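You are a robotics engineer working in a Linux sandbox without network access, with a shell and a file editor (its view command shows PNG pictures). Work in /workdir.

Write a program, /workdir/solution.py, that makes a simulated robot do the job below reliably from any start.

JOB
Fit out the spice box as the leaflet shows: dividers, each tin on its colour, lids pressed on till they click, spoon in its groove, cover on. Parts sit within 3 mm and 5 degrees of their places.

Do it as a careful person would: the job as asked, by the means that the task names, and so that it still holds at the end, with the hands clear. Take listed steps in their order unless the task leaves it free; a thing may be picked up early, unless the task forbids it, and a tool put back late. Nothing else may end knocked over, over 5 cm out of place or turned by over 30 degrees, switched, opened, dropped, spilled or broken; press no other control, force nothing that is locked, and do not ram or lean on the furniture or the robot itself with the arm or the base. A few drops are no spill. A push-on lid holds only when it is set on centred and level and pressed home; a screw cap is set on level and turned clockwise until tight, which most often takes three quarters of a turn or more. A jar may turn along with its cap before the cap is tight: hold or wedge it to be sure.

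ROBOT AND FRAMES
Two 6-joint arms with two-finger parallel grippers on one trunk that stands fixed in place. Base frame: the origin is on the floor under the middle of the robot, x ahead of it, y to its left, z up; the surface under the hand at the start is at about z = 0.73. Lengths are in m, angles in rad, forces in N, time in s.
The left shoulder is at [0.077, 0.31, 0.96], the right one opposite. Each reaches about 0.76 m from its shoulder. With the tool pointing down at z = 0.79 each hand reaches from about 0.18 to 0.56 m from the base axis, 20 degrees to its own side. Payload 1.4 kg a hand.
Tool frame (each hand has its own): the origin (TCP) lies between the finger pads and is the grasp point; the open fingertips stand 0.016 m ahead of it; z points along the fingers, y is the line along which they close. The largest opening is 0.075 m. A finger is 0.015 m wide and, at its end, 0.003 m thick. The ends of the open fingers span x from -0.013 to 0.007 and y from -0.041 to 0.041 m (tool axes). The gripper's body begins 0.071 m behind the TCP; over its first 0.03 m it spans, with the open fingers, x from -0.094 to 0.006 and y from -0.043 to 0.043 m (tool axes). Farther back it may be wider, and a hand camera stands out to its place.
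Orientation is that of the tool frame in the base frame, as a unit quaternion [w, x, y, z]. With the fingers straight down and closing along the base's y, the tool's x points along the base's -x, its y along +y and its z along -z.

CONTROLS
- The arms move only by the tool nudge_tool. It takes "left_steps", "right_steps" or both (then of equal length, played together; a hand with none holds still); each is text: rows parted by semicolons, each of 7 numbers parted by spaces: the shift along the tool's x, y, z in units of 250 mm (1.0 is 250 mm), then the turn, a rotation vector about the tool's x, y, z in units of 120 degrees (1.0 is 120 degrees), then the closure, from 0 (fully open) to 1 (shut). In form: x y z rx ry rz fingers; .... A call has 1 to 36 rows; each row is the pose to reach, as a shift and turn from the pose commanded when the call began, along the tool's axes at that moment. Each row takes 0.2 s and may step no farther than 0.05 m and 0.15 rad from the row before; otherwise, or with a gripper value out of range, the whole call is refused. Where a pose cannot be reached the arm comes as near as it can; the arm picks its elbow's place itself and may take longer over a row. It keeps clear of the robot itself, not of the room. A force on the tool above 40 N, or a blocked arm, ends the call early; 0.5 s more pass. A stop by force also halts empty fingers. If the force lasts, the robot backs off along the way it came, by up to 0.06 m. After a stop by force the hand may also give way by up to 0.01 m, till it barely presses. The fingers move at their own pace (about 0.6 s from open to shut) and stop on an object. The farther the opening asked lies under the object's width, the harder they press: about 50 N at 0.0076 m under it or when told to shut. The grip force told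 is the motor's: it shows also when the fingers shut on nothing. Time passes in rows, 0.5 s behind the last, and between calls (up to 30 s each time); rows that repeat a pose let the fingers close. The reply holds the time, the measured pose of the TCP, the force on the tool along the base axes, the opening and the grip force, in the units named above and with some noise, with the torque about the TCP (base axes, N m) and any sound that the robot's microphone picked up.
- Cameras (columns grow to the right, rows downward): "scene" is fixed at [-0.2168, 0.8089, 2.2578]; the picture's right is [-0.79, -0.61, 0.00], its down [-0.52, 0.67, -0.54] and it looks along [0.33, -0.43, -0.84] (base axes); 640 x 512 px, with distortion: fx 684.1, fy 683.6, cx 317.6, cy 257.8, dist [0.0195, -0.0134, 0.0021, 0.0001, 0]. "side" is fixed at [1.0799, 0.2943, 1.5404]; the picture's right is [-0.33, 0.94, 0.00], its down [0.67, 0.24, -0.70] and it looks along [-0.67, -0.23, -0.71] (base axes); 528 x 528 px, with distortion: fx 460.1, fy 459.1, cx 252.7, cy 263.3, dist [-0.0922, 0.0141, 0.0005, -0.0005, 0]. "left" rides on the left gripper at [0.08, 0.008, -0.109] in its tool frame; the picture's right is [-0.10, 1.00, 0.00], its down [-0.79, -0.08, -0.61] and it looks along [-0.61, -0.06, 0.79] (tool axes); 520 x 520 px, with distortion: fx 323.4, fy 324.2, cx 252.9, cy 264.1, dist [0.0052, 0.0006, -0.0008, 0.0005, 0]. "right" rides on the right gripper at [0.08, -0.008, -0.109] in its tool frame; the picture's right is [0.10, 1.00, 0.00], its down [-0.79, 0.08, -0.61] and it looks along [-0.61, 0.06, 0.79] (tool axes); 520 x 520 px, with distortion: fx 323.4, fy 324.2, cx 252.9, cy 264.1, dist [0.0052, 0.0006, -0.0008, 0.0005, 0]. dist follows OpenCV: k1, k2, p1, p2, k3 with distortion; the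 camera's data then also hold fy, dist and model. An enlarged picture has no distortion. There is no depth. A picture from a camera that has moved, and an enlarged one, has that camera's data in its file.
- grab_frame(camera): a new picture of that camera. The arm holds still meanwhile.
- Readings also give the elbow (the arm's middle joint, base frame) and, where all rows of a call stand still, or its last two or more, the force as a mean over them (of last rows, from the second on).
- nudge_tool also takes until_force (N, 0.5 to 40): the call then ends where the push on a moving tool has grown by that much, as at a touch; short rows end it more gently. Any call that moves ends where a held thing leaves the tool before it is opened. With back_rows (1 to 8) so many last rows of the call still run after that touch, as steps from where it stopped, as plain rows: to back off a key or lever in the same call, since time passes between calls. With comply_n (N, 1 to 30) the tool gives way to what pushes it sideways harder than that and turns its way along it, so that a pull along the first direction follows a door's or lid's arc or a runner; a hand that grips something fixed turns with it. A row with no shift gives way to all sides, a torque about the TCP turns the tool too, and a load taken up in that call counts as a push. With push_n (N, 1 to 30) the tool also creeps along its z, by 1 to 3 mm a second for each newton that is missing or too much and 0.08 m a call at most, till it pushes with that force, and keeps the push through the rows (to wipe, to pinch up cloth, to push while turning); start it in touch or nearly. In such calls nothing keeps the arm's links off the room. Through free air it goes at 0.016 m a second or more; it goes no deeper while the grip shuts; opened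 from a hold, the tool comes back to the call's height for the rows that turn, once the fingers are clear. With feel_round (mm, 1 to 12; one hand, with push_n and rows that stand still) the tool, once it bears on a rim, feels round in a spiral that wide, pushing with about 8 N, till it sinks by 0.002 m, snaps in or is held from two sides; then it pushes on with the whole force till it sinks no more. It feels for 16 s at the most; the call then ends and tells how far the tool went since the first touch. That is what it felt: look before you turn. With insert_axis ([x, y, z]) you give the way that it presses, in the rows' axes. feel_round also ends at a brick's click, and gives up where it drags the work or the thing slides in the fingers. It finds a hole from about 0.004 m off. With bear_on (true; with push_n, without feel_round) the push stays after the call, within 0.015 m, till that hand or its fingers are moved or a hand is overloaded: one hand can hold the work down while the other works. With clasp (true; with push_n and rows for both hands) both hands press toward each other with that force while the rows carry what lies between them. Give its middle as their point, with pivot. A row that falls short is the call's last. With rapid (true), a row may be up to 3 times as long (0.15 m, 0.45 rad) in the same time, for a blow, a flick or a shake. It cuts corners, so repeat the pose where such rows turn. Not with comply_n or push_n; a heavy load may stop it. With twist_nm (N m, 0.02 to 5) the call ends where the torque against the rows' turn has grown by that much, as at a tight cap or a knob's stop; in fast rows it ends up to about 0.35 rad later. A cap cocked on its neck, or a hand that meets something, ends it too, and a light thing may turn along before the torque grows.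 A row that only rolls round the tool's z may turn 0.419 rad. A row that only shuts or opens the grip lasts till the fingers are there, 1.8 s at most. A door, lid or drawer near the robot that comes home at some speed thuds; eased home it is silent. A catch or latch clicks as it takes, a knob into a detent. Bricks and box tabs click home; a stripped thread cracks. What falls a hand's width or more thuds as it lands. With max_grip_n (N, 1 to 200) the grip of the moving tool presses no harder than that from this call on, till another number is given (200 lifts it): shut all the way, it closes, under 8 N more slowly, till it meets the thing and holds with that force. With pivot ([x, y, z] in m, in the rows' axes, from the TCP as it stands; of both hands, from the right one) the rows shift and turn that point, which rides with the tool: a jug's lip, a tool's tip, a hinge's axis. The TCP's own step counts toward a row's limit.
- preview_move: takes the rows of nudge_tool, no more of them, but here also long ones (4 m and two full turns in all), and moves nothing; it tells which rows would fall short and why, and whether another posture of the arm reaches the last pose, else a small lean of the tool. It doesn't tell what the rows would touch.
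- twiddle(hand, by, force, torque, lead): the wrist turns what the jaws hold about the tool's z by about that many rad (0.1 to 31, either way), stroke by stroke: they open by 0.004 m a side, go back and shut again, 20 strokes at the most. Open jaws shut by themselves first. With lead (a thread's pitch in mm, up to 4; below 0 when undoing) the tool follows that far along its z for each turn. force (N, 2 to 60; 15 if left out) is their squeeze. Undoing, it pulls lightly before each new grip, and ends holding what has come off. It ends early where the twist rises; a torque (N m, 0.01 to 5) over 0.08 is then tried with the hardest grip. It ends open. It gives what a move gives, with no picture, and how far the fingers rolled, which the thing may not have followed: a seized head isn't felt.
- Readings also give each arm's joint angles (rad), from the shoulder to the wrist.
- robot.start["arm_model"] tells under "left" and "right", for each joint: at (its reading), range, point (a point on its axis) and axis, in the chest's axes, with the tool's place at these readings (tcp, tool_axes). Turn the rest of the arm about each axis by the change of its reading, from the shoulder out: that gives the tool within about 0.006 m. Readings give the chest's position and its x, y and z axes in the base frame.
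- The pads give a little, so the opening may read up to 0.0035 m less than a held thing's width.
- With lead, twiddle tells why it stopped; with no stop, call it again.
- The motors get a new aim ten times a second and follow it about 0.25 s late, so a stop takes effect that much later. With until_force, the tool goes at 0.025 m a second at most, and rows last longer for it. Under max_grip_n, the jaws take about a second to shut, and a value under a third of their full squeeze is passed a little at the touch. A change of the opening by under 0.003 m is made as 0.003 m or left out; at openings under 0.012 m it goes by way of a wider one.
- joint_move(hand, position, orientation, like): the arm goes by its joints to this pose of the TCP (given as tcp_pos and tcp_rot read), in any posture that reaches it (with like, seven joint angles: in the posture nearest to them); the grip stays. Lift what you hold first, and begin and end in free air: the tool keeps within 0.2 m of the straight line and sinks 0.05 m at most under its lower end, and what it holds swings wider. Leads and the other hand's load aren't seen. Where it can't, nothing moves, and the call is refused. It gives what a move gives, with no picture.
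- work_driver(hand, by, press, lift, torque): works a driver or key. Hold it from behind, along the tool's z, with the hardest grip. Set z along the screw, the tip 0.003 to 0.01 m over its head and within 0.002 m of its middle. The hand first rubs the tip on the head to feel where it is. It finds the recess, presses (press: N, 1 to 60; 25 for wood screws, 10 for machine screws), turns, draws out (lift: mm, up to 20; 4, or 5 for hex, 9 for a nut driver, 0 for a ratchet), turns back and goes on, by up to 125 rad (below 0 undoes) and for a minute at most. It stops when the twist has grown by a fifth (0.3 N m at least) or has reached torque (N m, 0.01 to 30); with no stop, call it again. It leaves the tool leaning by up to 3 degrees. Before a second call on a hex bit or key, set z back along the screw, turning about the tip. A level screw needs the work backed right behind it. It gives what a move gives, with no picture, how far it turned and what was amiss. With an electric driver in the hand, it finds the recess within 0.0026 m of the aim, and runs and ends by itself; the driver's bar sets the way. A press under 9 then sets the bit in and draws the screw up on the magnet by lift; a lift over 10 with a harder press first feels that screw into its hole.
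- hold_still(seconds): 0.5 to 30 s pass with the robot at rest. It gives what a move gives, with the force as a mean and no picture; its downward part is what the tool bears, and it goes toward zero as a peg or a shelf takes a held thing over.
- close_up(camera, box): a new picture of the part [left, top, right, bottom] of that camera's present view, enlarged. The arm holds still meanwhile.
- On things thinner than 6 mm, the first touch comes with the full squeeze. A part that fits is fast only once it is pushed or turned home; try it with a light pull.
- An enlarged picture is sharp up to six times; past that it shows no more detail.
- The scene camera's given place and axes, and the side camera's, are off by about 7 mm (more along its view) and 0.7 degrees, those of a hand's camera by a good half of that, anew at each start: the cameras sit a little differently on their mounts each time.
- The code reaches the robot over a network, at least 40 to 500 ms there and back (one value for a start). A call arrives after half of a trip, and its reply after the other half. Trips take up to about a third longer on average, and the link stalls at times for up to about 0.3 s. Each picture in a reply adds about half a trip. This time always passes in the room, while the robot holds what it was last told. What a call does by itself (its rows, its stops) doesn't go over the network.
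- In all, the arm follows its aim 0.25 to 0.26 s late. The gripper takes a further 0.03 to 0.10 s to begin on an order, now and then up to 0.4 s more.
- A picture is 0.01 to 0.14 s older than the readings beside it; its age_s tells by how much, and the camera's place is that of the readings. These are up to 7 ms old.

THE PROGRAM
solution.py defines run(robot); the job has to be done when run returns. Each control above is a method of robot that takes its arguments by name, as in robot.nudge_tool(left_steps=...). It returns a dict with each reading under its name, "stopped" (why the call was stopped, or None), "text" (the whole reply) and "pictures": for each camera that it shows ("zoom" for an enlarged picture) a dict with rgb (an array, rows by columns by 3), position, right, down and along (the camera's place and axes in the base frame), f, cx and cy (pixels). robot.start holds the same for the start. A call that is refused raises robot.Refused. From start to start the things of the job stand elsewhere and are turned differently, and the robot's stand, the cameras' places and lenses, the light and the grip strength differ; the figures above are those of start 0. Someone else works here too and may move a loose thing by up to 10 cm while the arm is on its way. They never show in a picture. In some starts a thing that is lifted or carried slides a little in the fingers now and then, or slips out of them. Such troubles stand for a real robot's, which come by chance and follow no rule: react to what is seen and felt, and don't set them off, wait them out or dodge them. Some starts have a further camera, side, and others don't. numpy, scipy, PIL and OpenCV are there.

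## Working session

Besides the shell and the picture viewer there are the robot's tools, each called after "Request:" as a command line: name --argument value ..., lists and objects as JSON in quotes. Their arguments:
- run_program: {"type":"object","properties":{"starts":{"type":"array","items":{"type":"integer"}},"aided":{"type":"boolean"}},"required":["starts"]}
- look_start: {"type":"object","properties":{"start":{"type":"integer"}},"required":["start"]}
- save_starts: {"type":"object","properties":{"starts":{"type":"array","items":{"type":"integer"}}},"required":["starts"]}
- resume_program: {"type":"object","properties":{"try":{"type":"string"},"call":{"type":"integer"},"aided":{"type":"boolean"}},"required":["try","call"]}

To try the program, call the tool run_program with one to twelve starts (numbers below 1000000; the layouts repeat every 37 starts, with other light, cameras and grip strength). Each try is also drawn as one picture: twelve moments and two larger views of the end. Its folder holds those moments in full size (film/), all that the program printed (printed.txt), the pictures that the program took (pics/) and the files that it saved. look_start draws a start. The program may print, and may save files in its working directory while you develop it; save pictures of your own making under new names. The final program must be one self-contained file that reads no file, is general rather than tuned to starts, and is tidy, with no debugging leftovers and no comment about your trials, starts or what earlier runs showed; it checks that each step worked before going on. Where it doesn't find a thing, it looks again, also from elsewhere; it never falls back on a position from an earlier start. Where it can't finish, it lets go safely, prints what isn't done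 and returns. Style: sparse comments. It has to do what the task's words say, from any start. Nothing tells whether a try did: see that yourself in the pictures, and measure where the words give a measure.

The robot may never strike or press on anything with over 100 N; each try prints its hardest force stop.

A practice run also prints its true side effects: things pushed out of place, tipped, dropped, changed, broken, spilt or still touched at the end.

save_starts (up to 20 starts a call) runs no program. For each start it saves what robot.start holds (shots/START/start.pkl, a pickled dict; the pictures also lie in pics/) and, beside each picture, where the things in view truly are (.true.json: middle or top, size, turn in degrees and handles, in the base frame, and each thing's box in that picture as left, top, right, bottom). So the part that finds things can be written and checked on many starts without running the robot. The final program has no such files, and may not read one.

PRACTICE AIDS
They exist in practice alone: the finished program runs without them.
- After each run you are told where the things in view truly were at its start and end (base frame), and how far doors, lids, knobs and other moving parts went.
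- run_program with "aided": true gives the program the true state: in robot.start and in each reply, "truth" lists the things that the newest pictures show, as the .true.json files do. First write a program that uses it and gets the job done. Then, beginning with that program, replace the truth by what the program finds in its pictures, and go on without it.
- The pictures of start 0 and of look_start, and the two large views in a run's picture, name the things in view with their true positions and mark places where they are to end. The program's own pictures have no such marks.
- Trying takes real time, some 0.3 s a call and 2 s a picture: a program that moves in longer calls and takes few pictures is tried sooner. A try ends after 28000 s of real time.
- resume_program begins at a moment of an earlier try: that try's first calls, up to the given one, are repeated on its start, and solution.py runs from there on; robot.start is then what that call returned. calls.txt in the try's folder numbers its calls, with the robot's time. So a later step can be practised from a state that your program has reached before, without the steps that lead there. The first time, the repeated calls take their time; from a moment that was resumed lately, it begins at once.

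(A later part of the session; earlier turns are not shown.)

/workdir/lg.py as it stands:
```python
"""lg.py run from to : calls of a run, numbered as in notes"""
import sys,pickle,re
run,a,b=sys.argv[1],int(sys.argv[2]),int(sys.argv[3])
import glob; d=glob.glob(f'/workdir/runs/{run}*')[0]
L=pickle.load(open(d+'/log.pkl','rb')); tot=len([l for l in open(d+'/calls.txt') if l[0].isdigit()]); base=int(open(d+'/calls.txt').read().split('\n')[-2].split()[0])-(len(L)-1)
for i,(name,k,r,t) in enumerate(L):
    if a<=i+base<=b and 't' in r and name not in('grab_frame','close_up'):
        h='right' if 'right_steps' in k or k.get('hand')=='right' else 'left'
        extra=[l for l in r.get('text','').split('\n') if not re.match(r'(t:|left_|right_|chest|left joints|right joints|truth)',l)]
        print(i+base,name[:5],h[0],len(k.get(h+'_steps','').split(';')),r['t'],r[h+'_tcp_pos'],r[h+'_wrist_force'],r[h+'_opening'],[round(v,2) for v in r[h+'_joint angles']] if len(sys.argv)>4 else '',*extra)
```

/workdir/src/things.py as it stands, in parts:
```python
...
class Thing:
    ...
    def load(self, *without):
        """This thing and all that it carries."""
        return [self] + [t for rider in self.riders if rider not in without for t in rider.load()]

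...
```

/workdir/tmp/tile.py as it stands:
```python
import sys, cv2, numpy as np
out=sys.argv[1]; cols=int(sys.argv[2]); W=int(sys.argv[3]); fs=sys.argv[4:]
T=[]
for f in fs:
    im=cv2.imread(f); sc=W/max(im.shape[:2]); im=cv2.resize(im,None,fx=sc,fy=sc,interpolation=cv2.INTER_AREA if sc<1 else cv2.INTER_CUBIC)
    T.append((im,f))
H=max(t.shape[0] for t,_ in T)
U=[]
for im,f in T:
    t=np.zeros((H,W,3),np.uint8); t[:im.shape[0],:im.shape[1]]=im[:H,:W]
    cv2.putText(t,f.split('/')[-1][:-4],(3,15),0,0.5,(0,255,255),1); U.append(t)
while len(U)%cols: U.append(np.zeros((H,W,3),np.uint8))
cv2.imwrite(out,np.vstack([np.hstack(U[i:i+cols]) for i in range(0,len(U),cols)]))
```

```bash
cd /workdir && for s in 11 23; do cut -c1-170 runs/039_start$s/notes.txt; done; ./py lg.py 039_start13 7 12 j | cut -c1-250; ./py tmp/tile.py tmp/a.png 5 380 $(ls runs/039_start11/d0*.png | sed -n '3,7p') $(ls runs/039_start23/d0*.png | sed -n '3,7p')
```

```text
survey ['rac62', 'red60', 'yel63', 'gre56', 'blu68', 'bla51', 'pur57', 'lid86', 'lid85', 'lid84', 'lid77', 'lid72', 'lid60', 'spo75', 'cov46']
lid draw 0.735318418536849 13.296932764190062 57.295779513082316 0.23181118902699824
 seen 0.84/90 2.2 1.0 -1.3 0.0 0.0 0.0 c 42
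 seen 0.73/59 2.2 1.3 1.1 0.0 0.0 0.0 c 44
 trim 0 0.0 0.0 0.0 0.0
  peek hover 0.77 tip out 14.6 side -3.1 z 33.4 moved -7.4 -0.8 -0.7 0.1 0.0 0.0 c 46
  peek down 0.75 tip out 7.4 side -3.8 z 26.4 moved -3.9 -0.4 -1.9 -0.0 -0.0 0.0 c 48
  peek 0.25 0.93 tip out -22.6 side -3.1 z 19.0 moved -7.1 -1.3 0.9 0.0 -0.1 0.0 c 50
  peek 0.50 0.83 tip out -61.5 side -3.9 z 9.4 moved -7.6 -2.6 0.9 0.0 -0.2 0.0 c 52
  peek 0.75 0.81 tip out -92.0 side -4.8 z 12.9 moved -7.9 -3.6 0.8 0.0 -0.2 0.0 c 54
  peek 1.00 0.77 tip out -124.8 side -5.7 z 14.2 moved -8.9 -5.0 1.3 0.0 -0.1 0.0 c 56
 drawn -0.9 11.2 1.2 -1.9 -0.1 0.5 [5.4, 1.1, -2.4]
 find lid 0 2 0.93 c 61
lid draw 0.7189581100874115 1.3788577861324316 57.295779513082316 0.5625322141892283
 seen 0.87/92 -0.8 0.3 -1.3 0.0 -0.0 0.0 c 63
 seen 0.75/74 -0.2 -0.8 -0.0 0.1 -0.0 -0.0 c 65
 trim 0 0.0 0.0 0.0 0.0
  peek hover 0.66 tip out 4.9 side -2.4 z 25.5 moved 0.5 -0.1 1.2 0.0 0.0 0.0 c 67
  peek down 0.71 tip out 5.3 side -3.1 z 24.4 moved -0.1 -0.8 -0.3 -0.1 0.1 -0.0 c 69
  peek 0.25 0.94 tip out -31.4 side -1.7 z 5.9 moved -0.9 -0.8 2.0 -0.0 -0.0 0.0 c 71
  peek 0.50 0.88 tip out -60.0 side -1.4 z 5.5 moved -1.8 -0.5 2.9 -0.0 -0.0 -0.0 c 73
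  peek 0.75 0.86 tip out -88.5 side -0.8 z 5.6 moved -2.5 0.6 2.7 -0.0 -0.0 -0.0 c 75
  peek 1.00 0.81 tip out -117.4 side -0.9 z 7.1 moved -3.1 0.7 3.2 -0.0 -0.0 -0.0 c 77
 drawn -0.7 16.9 1.6 -2.9 -0.2 0.2 [4.5, 0.1, -3.4]
 find lid 0 2 0.83 c 82
survey ['rac54', 'red53', 'yel59', 'gre49', 'blu54', 'bla55', 'pur51', 'lid86', 'lid84', 'lid81', 'lid77', 'lid69', 'lid63', 'spo90', 'cov62']
lid draw 0.7314766831784372 4.813778850033457 57.295779513082316 0.3965147394395022
 seen 0.84/90 -4.0 -1.0 0.3 0.1 -0.0 -0.0 c 42
 seen 0.88/85 0.3 -2.5 -0.2 0.1 -0.1 -0.0 c 44
 trim 0 0.0 0.0 0.0 0.0
  peek hover 0.88 tip out 7.6 side -4.0 z 29.9 moved -0.4 -1.8 -0.0 0.0 -0.1 -0.0 c 46
  peek down 0.84 tip out 7.6 side -2.0 z 23.6 moved -0.8 -1.6 -0.0 -0.1 -0.0 -0.0 c 48
  peek 0.25 0.84 tip out -34.2 side -0.7 z 5.6 moved -2.5 0.4 2.5 -0.1 -0.0 -0.0 c 50
  peek 0.50 0.83 tip out -64.7 side -0.3 z 5.1 moved -3.1 -0.9 2.6 -0.1 -0.0 -0.0 c 52
  peek 0.75 0.80 tip out -96.5 side -0.7 z 5.1 moved -4.9 -0.6 3.4 -0.1 -0.0 -0.0 c 54
  peek 1.00 0.79 tip out -128.1 side 0.2 z 6.4 moved -6.1 0.8 3.4 -0.1 0.0 -0.0 c 56
 drawn -0.1 17.9 0.8 -3.2 0.1 0.6 [5.0, -0.2, -4.7]
 find lid 0 2 0.84 c 61
lid draw 0.6887111277835107 inf 51.56620156177409 False
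8 nudge l 7 11.0 [0.3813, 0.1642, 0.9706] [3.1, -0.8, 2.5] 0.0 [0.4, 0.19, 0.0, 1.64, 1.02, 1.58, 0.09]
10 nudge l 9 14.0 [0.2534, 0.0578, 0.9734] [-3.3, 3.5, -1.2] 0.0 [0.88, 0.2, 0.0, 1.61, 1.21, 1.57, 0.09]
12 nudge l 11 16.5 [0.3105, 0.0552, 0.961] [3.9, -3.6, 1.4] 0.0745 [0.84, 0.44, 0.0, 1.36, 1.3, 1.67, -0.15] left hand out of reach, approached as far as the arm can: row 4 (row 4: the arm would meet the other arm; short by 0.005 m and 0.017 rad) the
```

View /workdir/tmp/a.png

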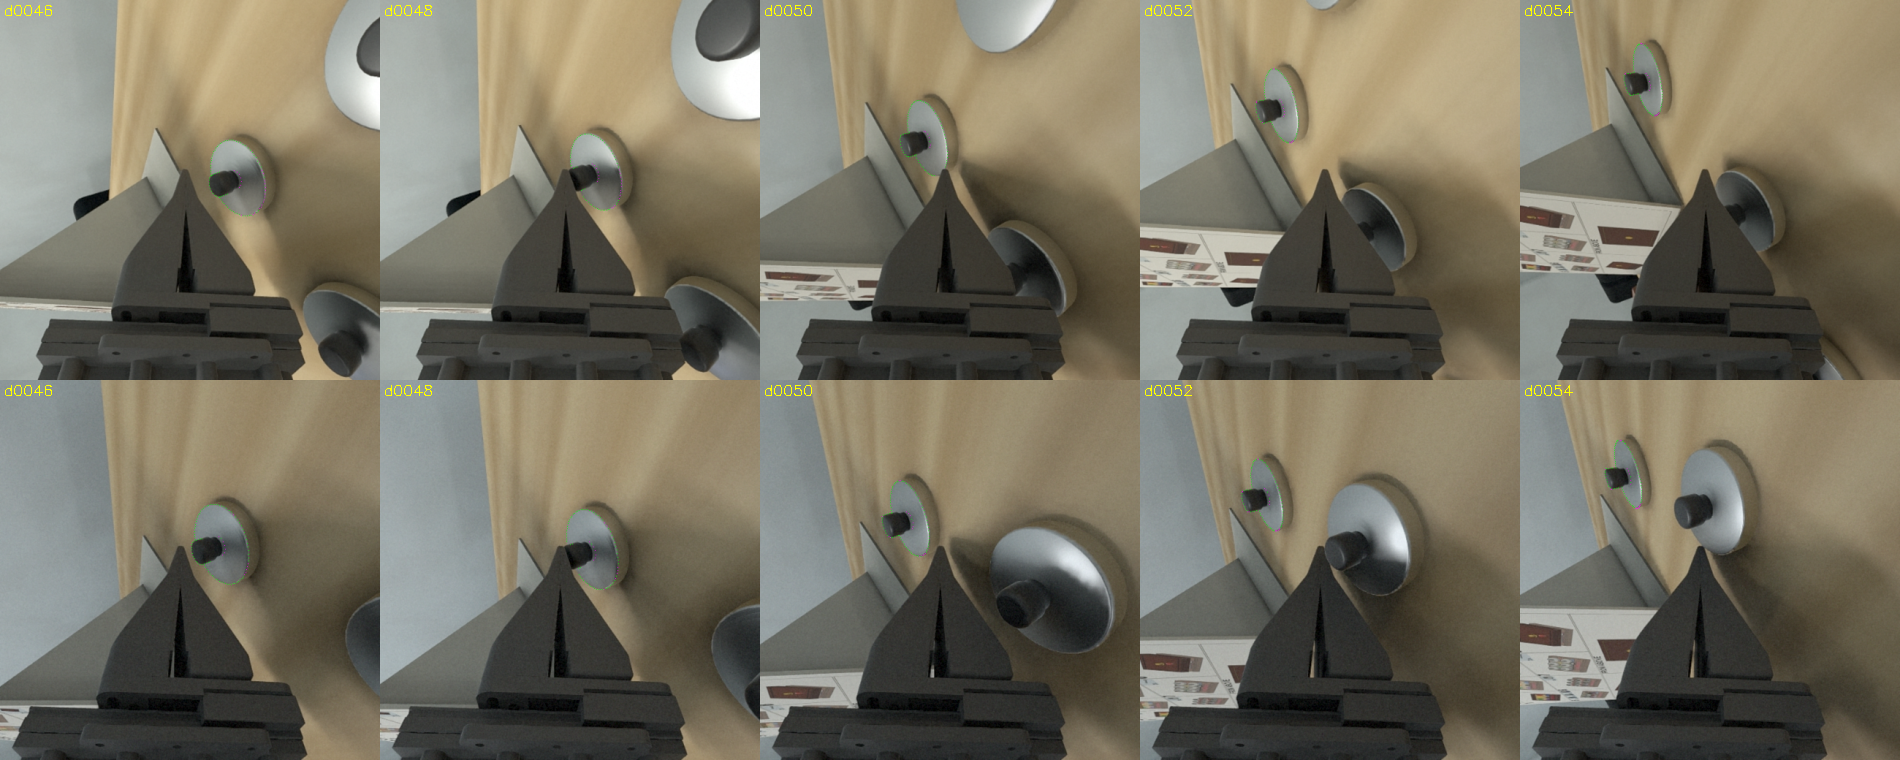

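View /workdir/runs/039_start11/film.png

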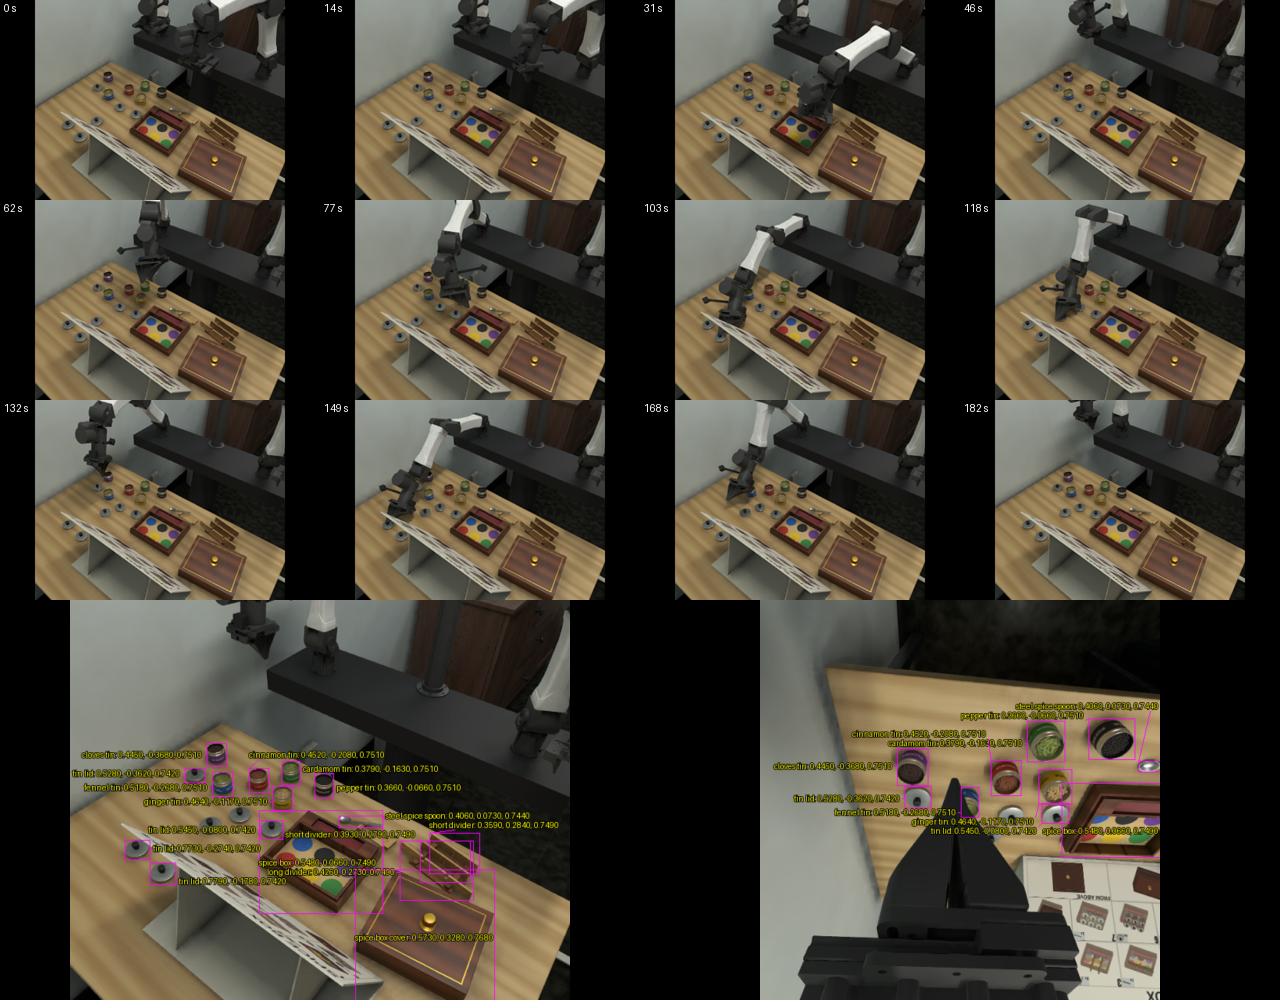

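```bash
cd /workdir && ./py - <<'E'
import pickle,numpy as np
A=np.array([[*(d:=pickle.load(open(f'shots/{s}/start.pkl','rb')))['left_tcp_pos'],*d['right_tcp_pos']] for s in range(40)])
print(A.min(0),A.max(0)); print(A[13],A[0],A[37], np.sort(A[:,4])[-8:])
E
./py tmp/tile.py tmp/a.png 3 500 $(ls runs/039_start13/film/* | sed -n '9p;11p;12p')
```

```text
[ 0.2554  0.056   0.951   0.2583 -0.2718  0.9549] [ 0.3576  0.5166  1.0156  0.3588 -0.0611  1.024 ]
[ 0.2707  0.4459  0.9542  0.3106 -0.1253  1.004 ] [ 0.2707  0.4462  0.9893  0.2995 -0.1474  0.9929] [ 0.2709  0.4465  0.9829  0.3421 -0.1977  0.9553] [-0.1474 -0.1431 -0.1294 -0.129  -0.1253 -0.0906 -0.0835 -0.0611]
```

View /workdir/tmp/a.png

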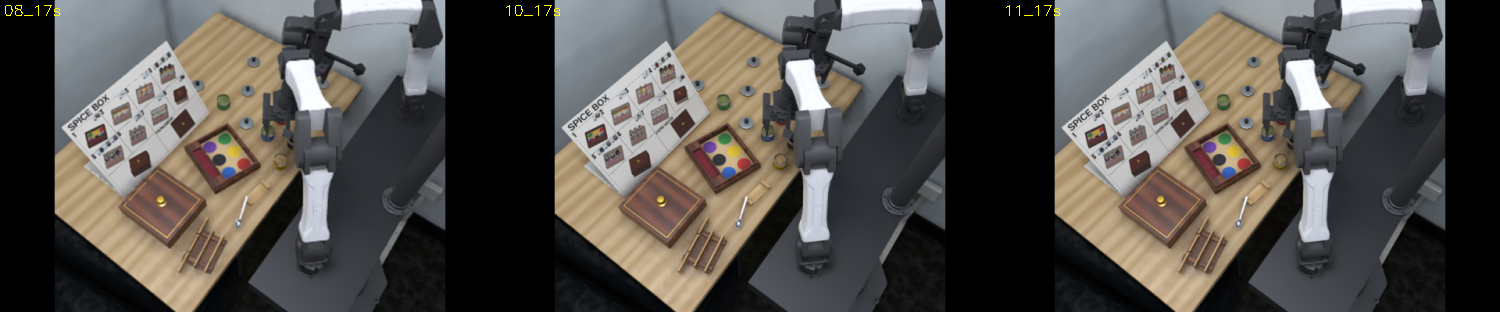

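```bash
cd /workdir && ls && wc -l src/*.py && cat pipeline.py && cat solution.py && cat build.py
```

```text
__pycache__
aims.py
build.py
ck
ck_old
dev0.py
dev1.py
devkit.py
dry.py
dv.py
final.py
lg.py
off.py
pics
pipeline.py
py
runs
shots
solution.py
src
src_v1
start0
tmp
   270 src/arm.py
    57 src/calib.py
   145 src/core.py
   107 src/find.py
   217 src/fit.py
   115 src/grasps.py
   666 src/job.py
    80 src/kin.py
    14 src/main.py
    49 src/plan0.py
   168 src/shapes.py
   184 src/things.py
    51 src/tones.py
  2123 total
import sys; sys.path.insert(0,'/workdir')
from devkit import *
from job import *
@harness
def run(R):
    J=begin(R)
    try: J.work()
    except Trouble as t: print('STOPPED',t)
    J.leave()
    print('left:',[t.name for t in J.world.todo()])
import sys; sys.path.insert(0,'/workdir')
from devkit import *
from job import *
@harness
def run(R):
    J=begin(R); W=J.world
    r=lambda t:np.linalg.norm(t.T[:2,3]-J.arms[1].chain.base)
    lids=sorted([l for l in W.lids if l.T is not None],key=r)[::-1]; print([round(r(l),3) for l in lids])
    for lid in lids[:2]:
        r0=r(lid); J.trip=trip=J.drawing(lid,max(r0-.6,.04))
        note('lid draw',r0,trip.cost,np.degrees(trip.grasp.lean),np.isfinite(trip.cost) and trip.arm.chain.bend(trip.arm.posture(trip.source@trip.grasp.T)))
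        if not np.isfinite(trip.cost): continue
        try: J.draw(trip); J.find(lid); print('%.3f -> %.3f'%(r0,r(lid)))
        except Trouble as t: print(t); J.recover(t)
    J.leave()
import re
HEAD='''"""Fit out the spice box: dividers, tins, lids, spoon and cover.

Things are found by their colours and then placed exactly by fitting their edges in the hand cameras' pictures.
One hand carries each part while the other one's camera watches it go into the box.
"""
'''
PARTS=[('core','Geometry and pictures'),('kin','Kinematics'),('fit','Fitting shapes to pictures'),('tones','Colours'),('shapes','Shapes'),
 ('find','Seeking things'),('things','The things on the table'),('arm','Moving an arm'),('calib','Calibration'),('plan0','Poses to look from'),('grasps','Grasps'),('job','The job'),('main',None)]
out=HEAD
for k,(name,title) in enumerate(PARTS):
    lines=[l for l in open(f'/workdir/src/{name}.py').read().split('\n') if not l.rstrip().endswith('#dev')]
    text='\n'.join(lines).strip('\n')+'\n'
    if k==0:
        i=text.index('\nUP ='); out+=text[:i]+f'\n# {title}\n'+text[i:]
    else:
        out+='\n\n'+(f'# {title}\n\n' if title else '')+text
out=re.sub(r'\n{4,}','\n\n\n',out)
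assert '#dev' not in out and 'note(' not in out and 'self.said' not in out
compile(out,'solution.py','exec'); open('/workdir/final.py','w').write(out); print(out.count('\n'),'lines; longest',max(map(len,out.split('\n'))))
```

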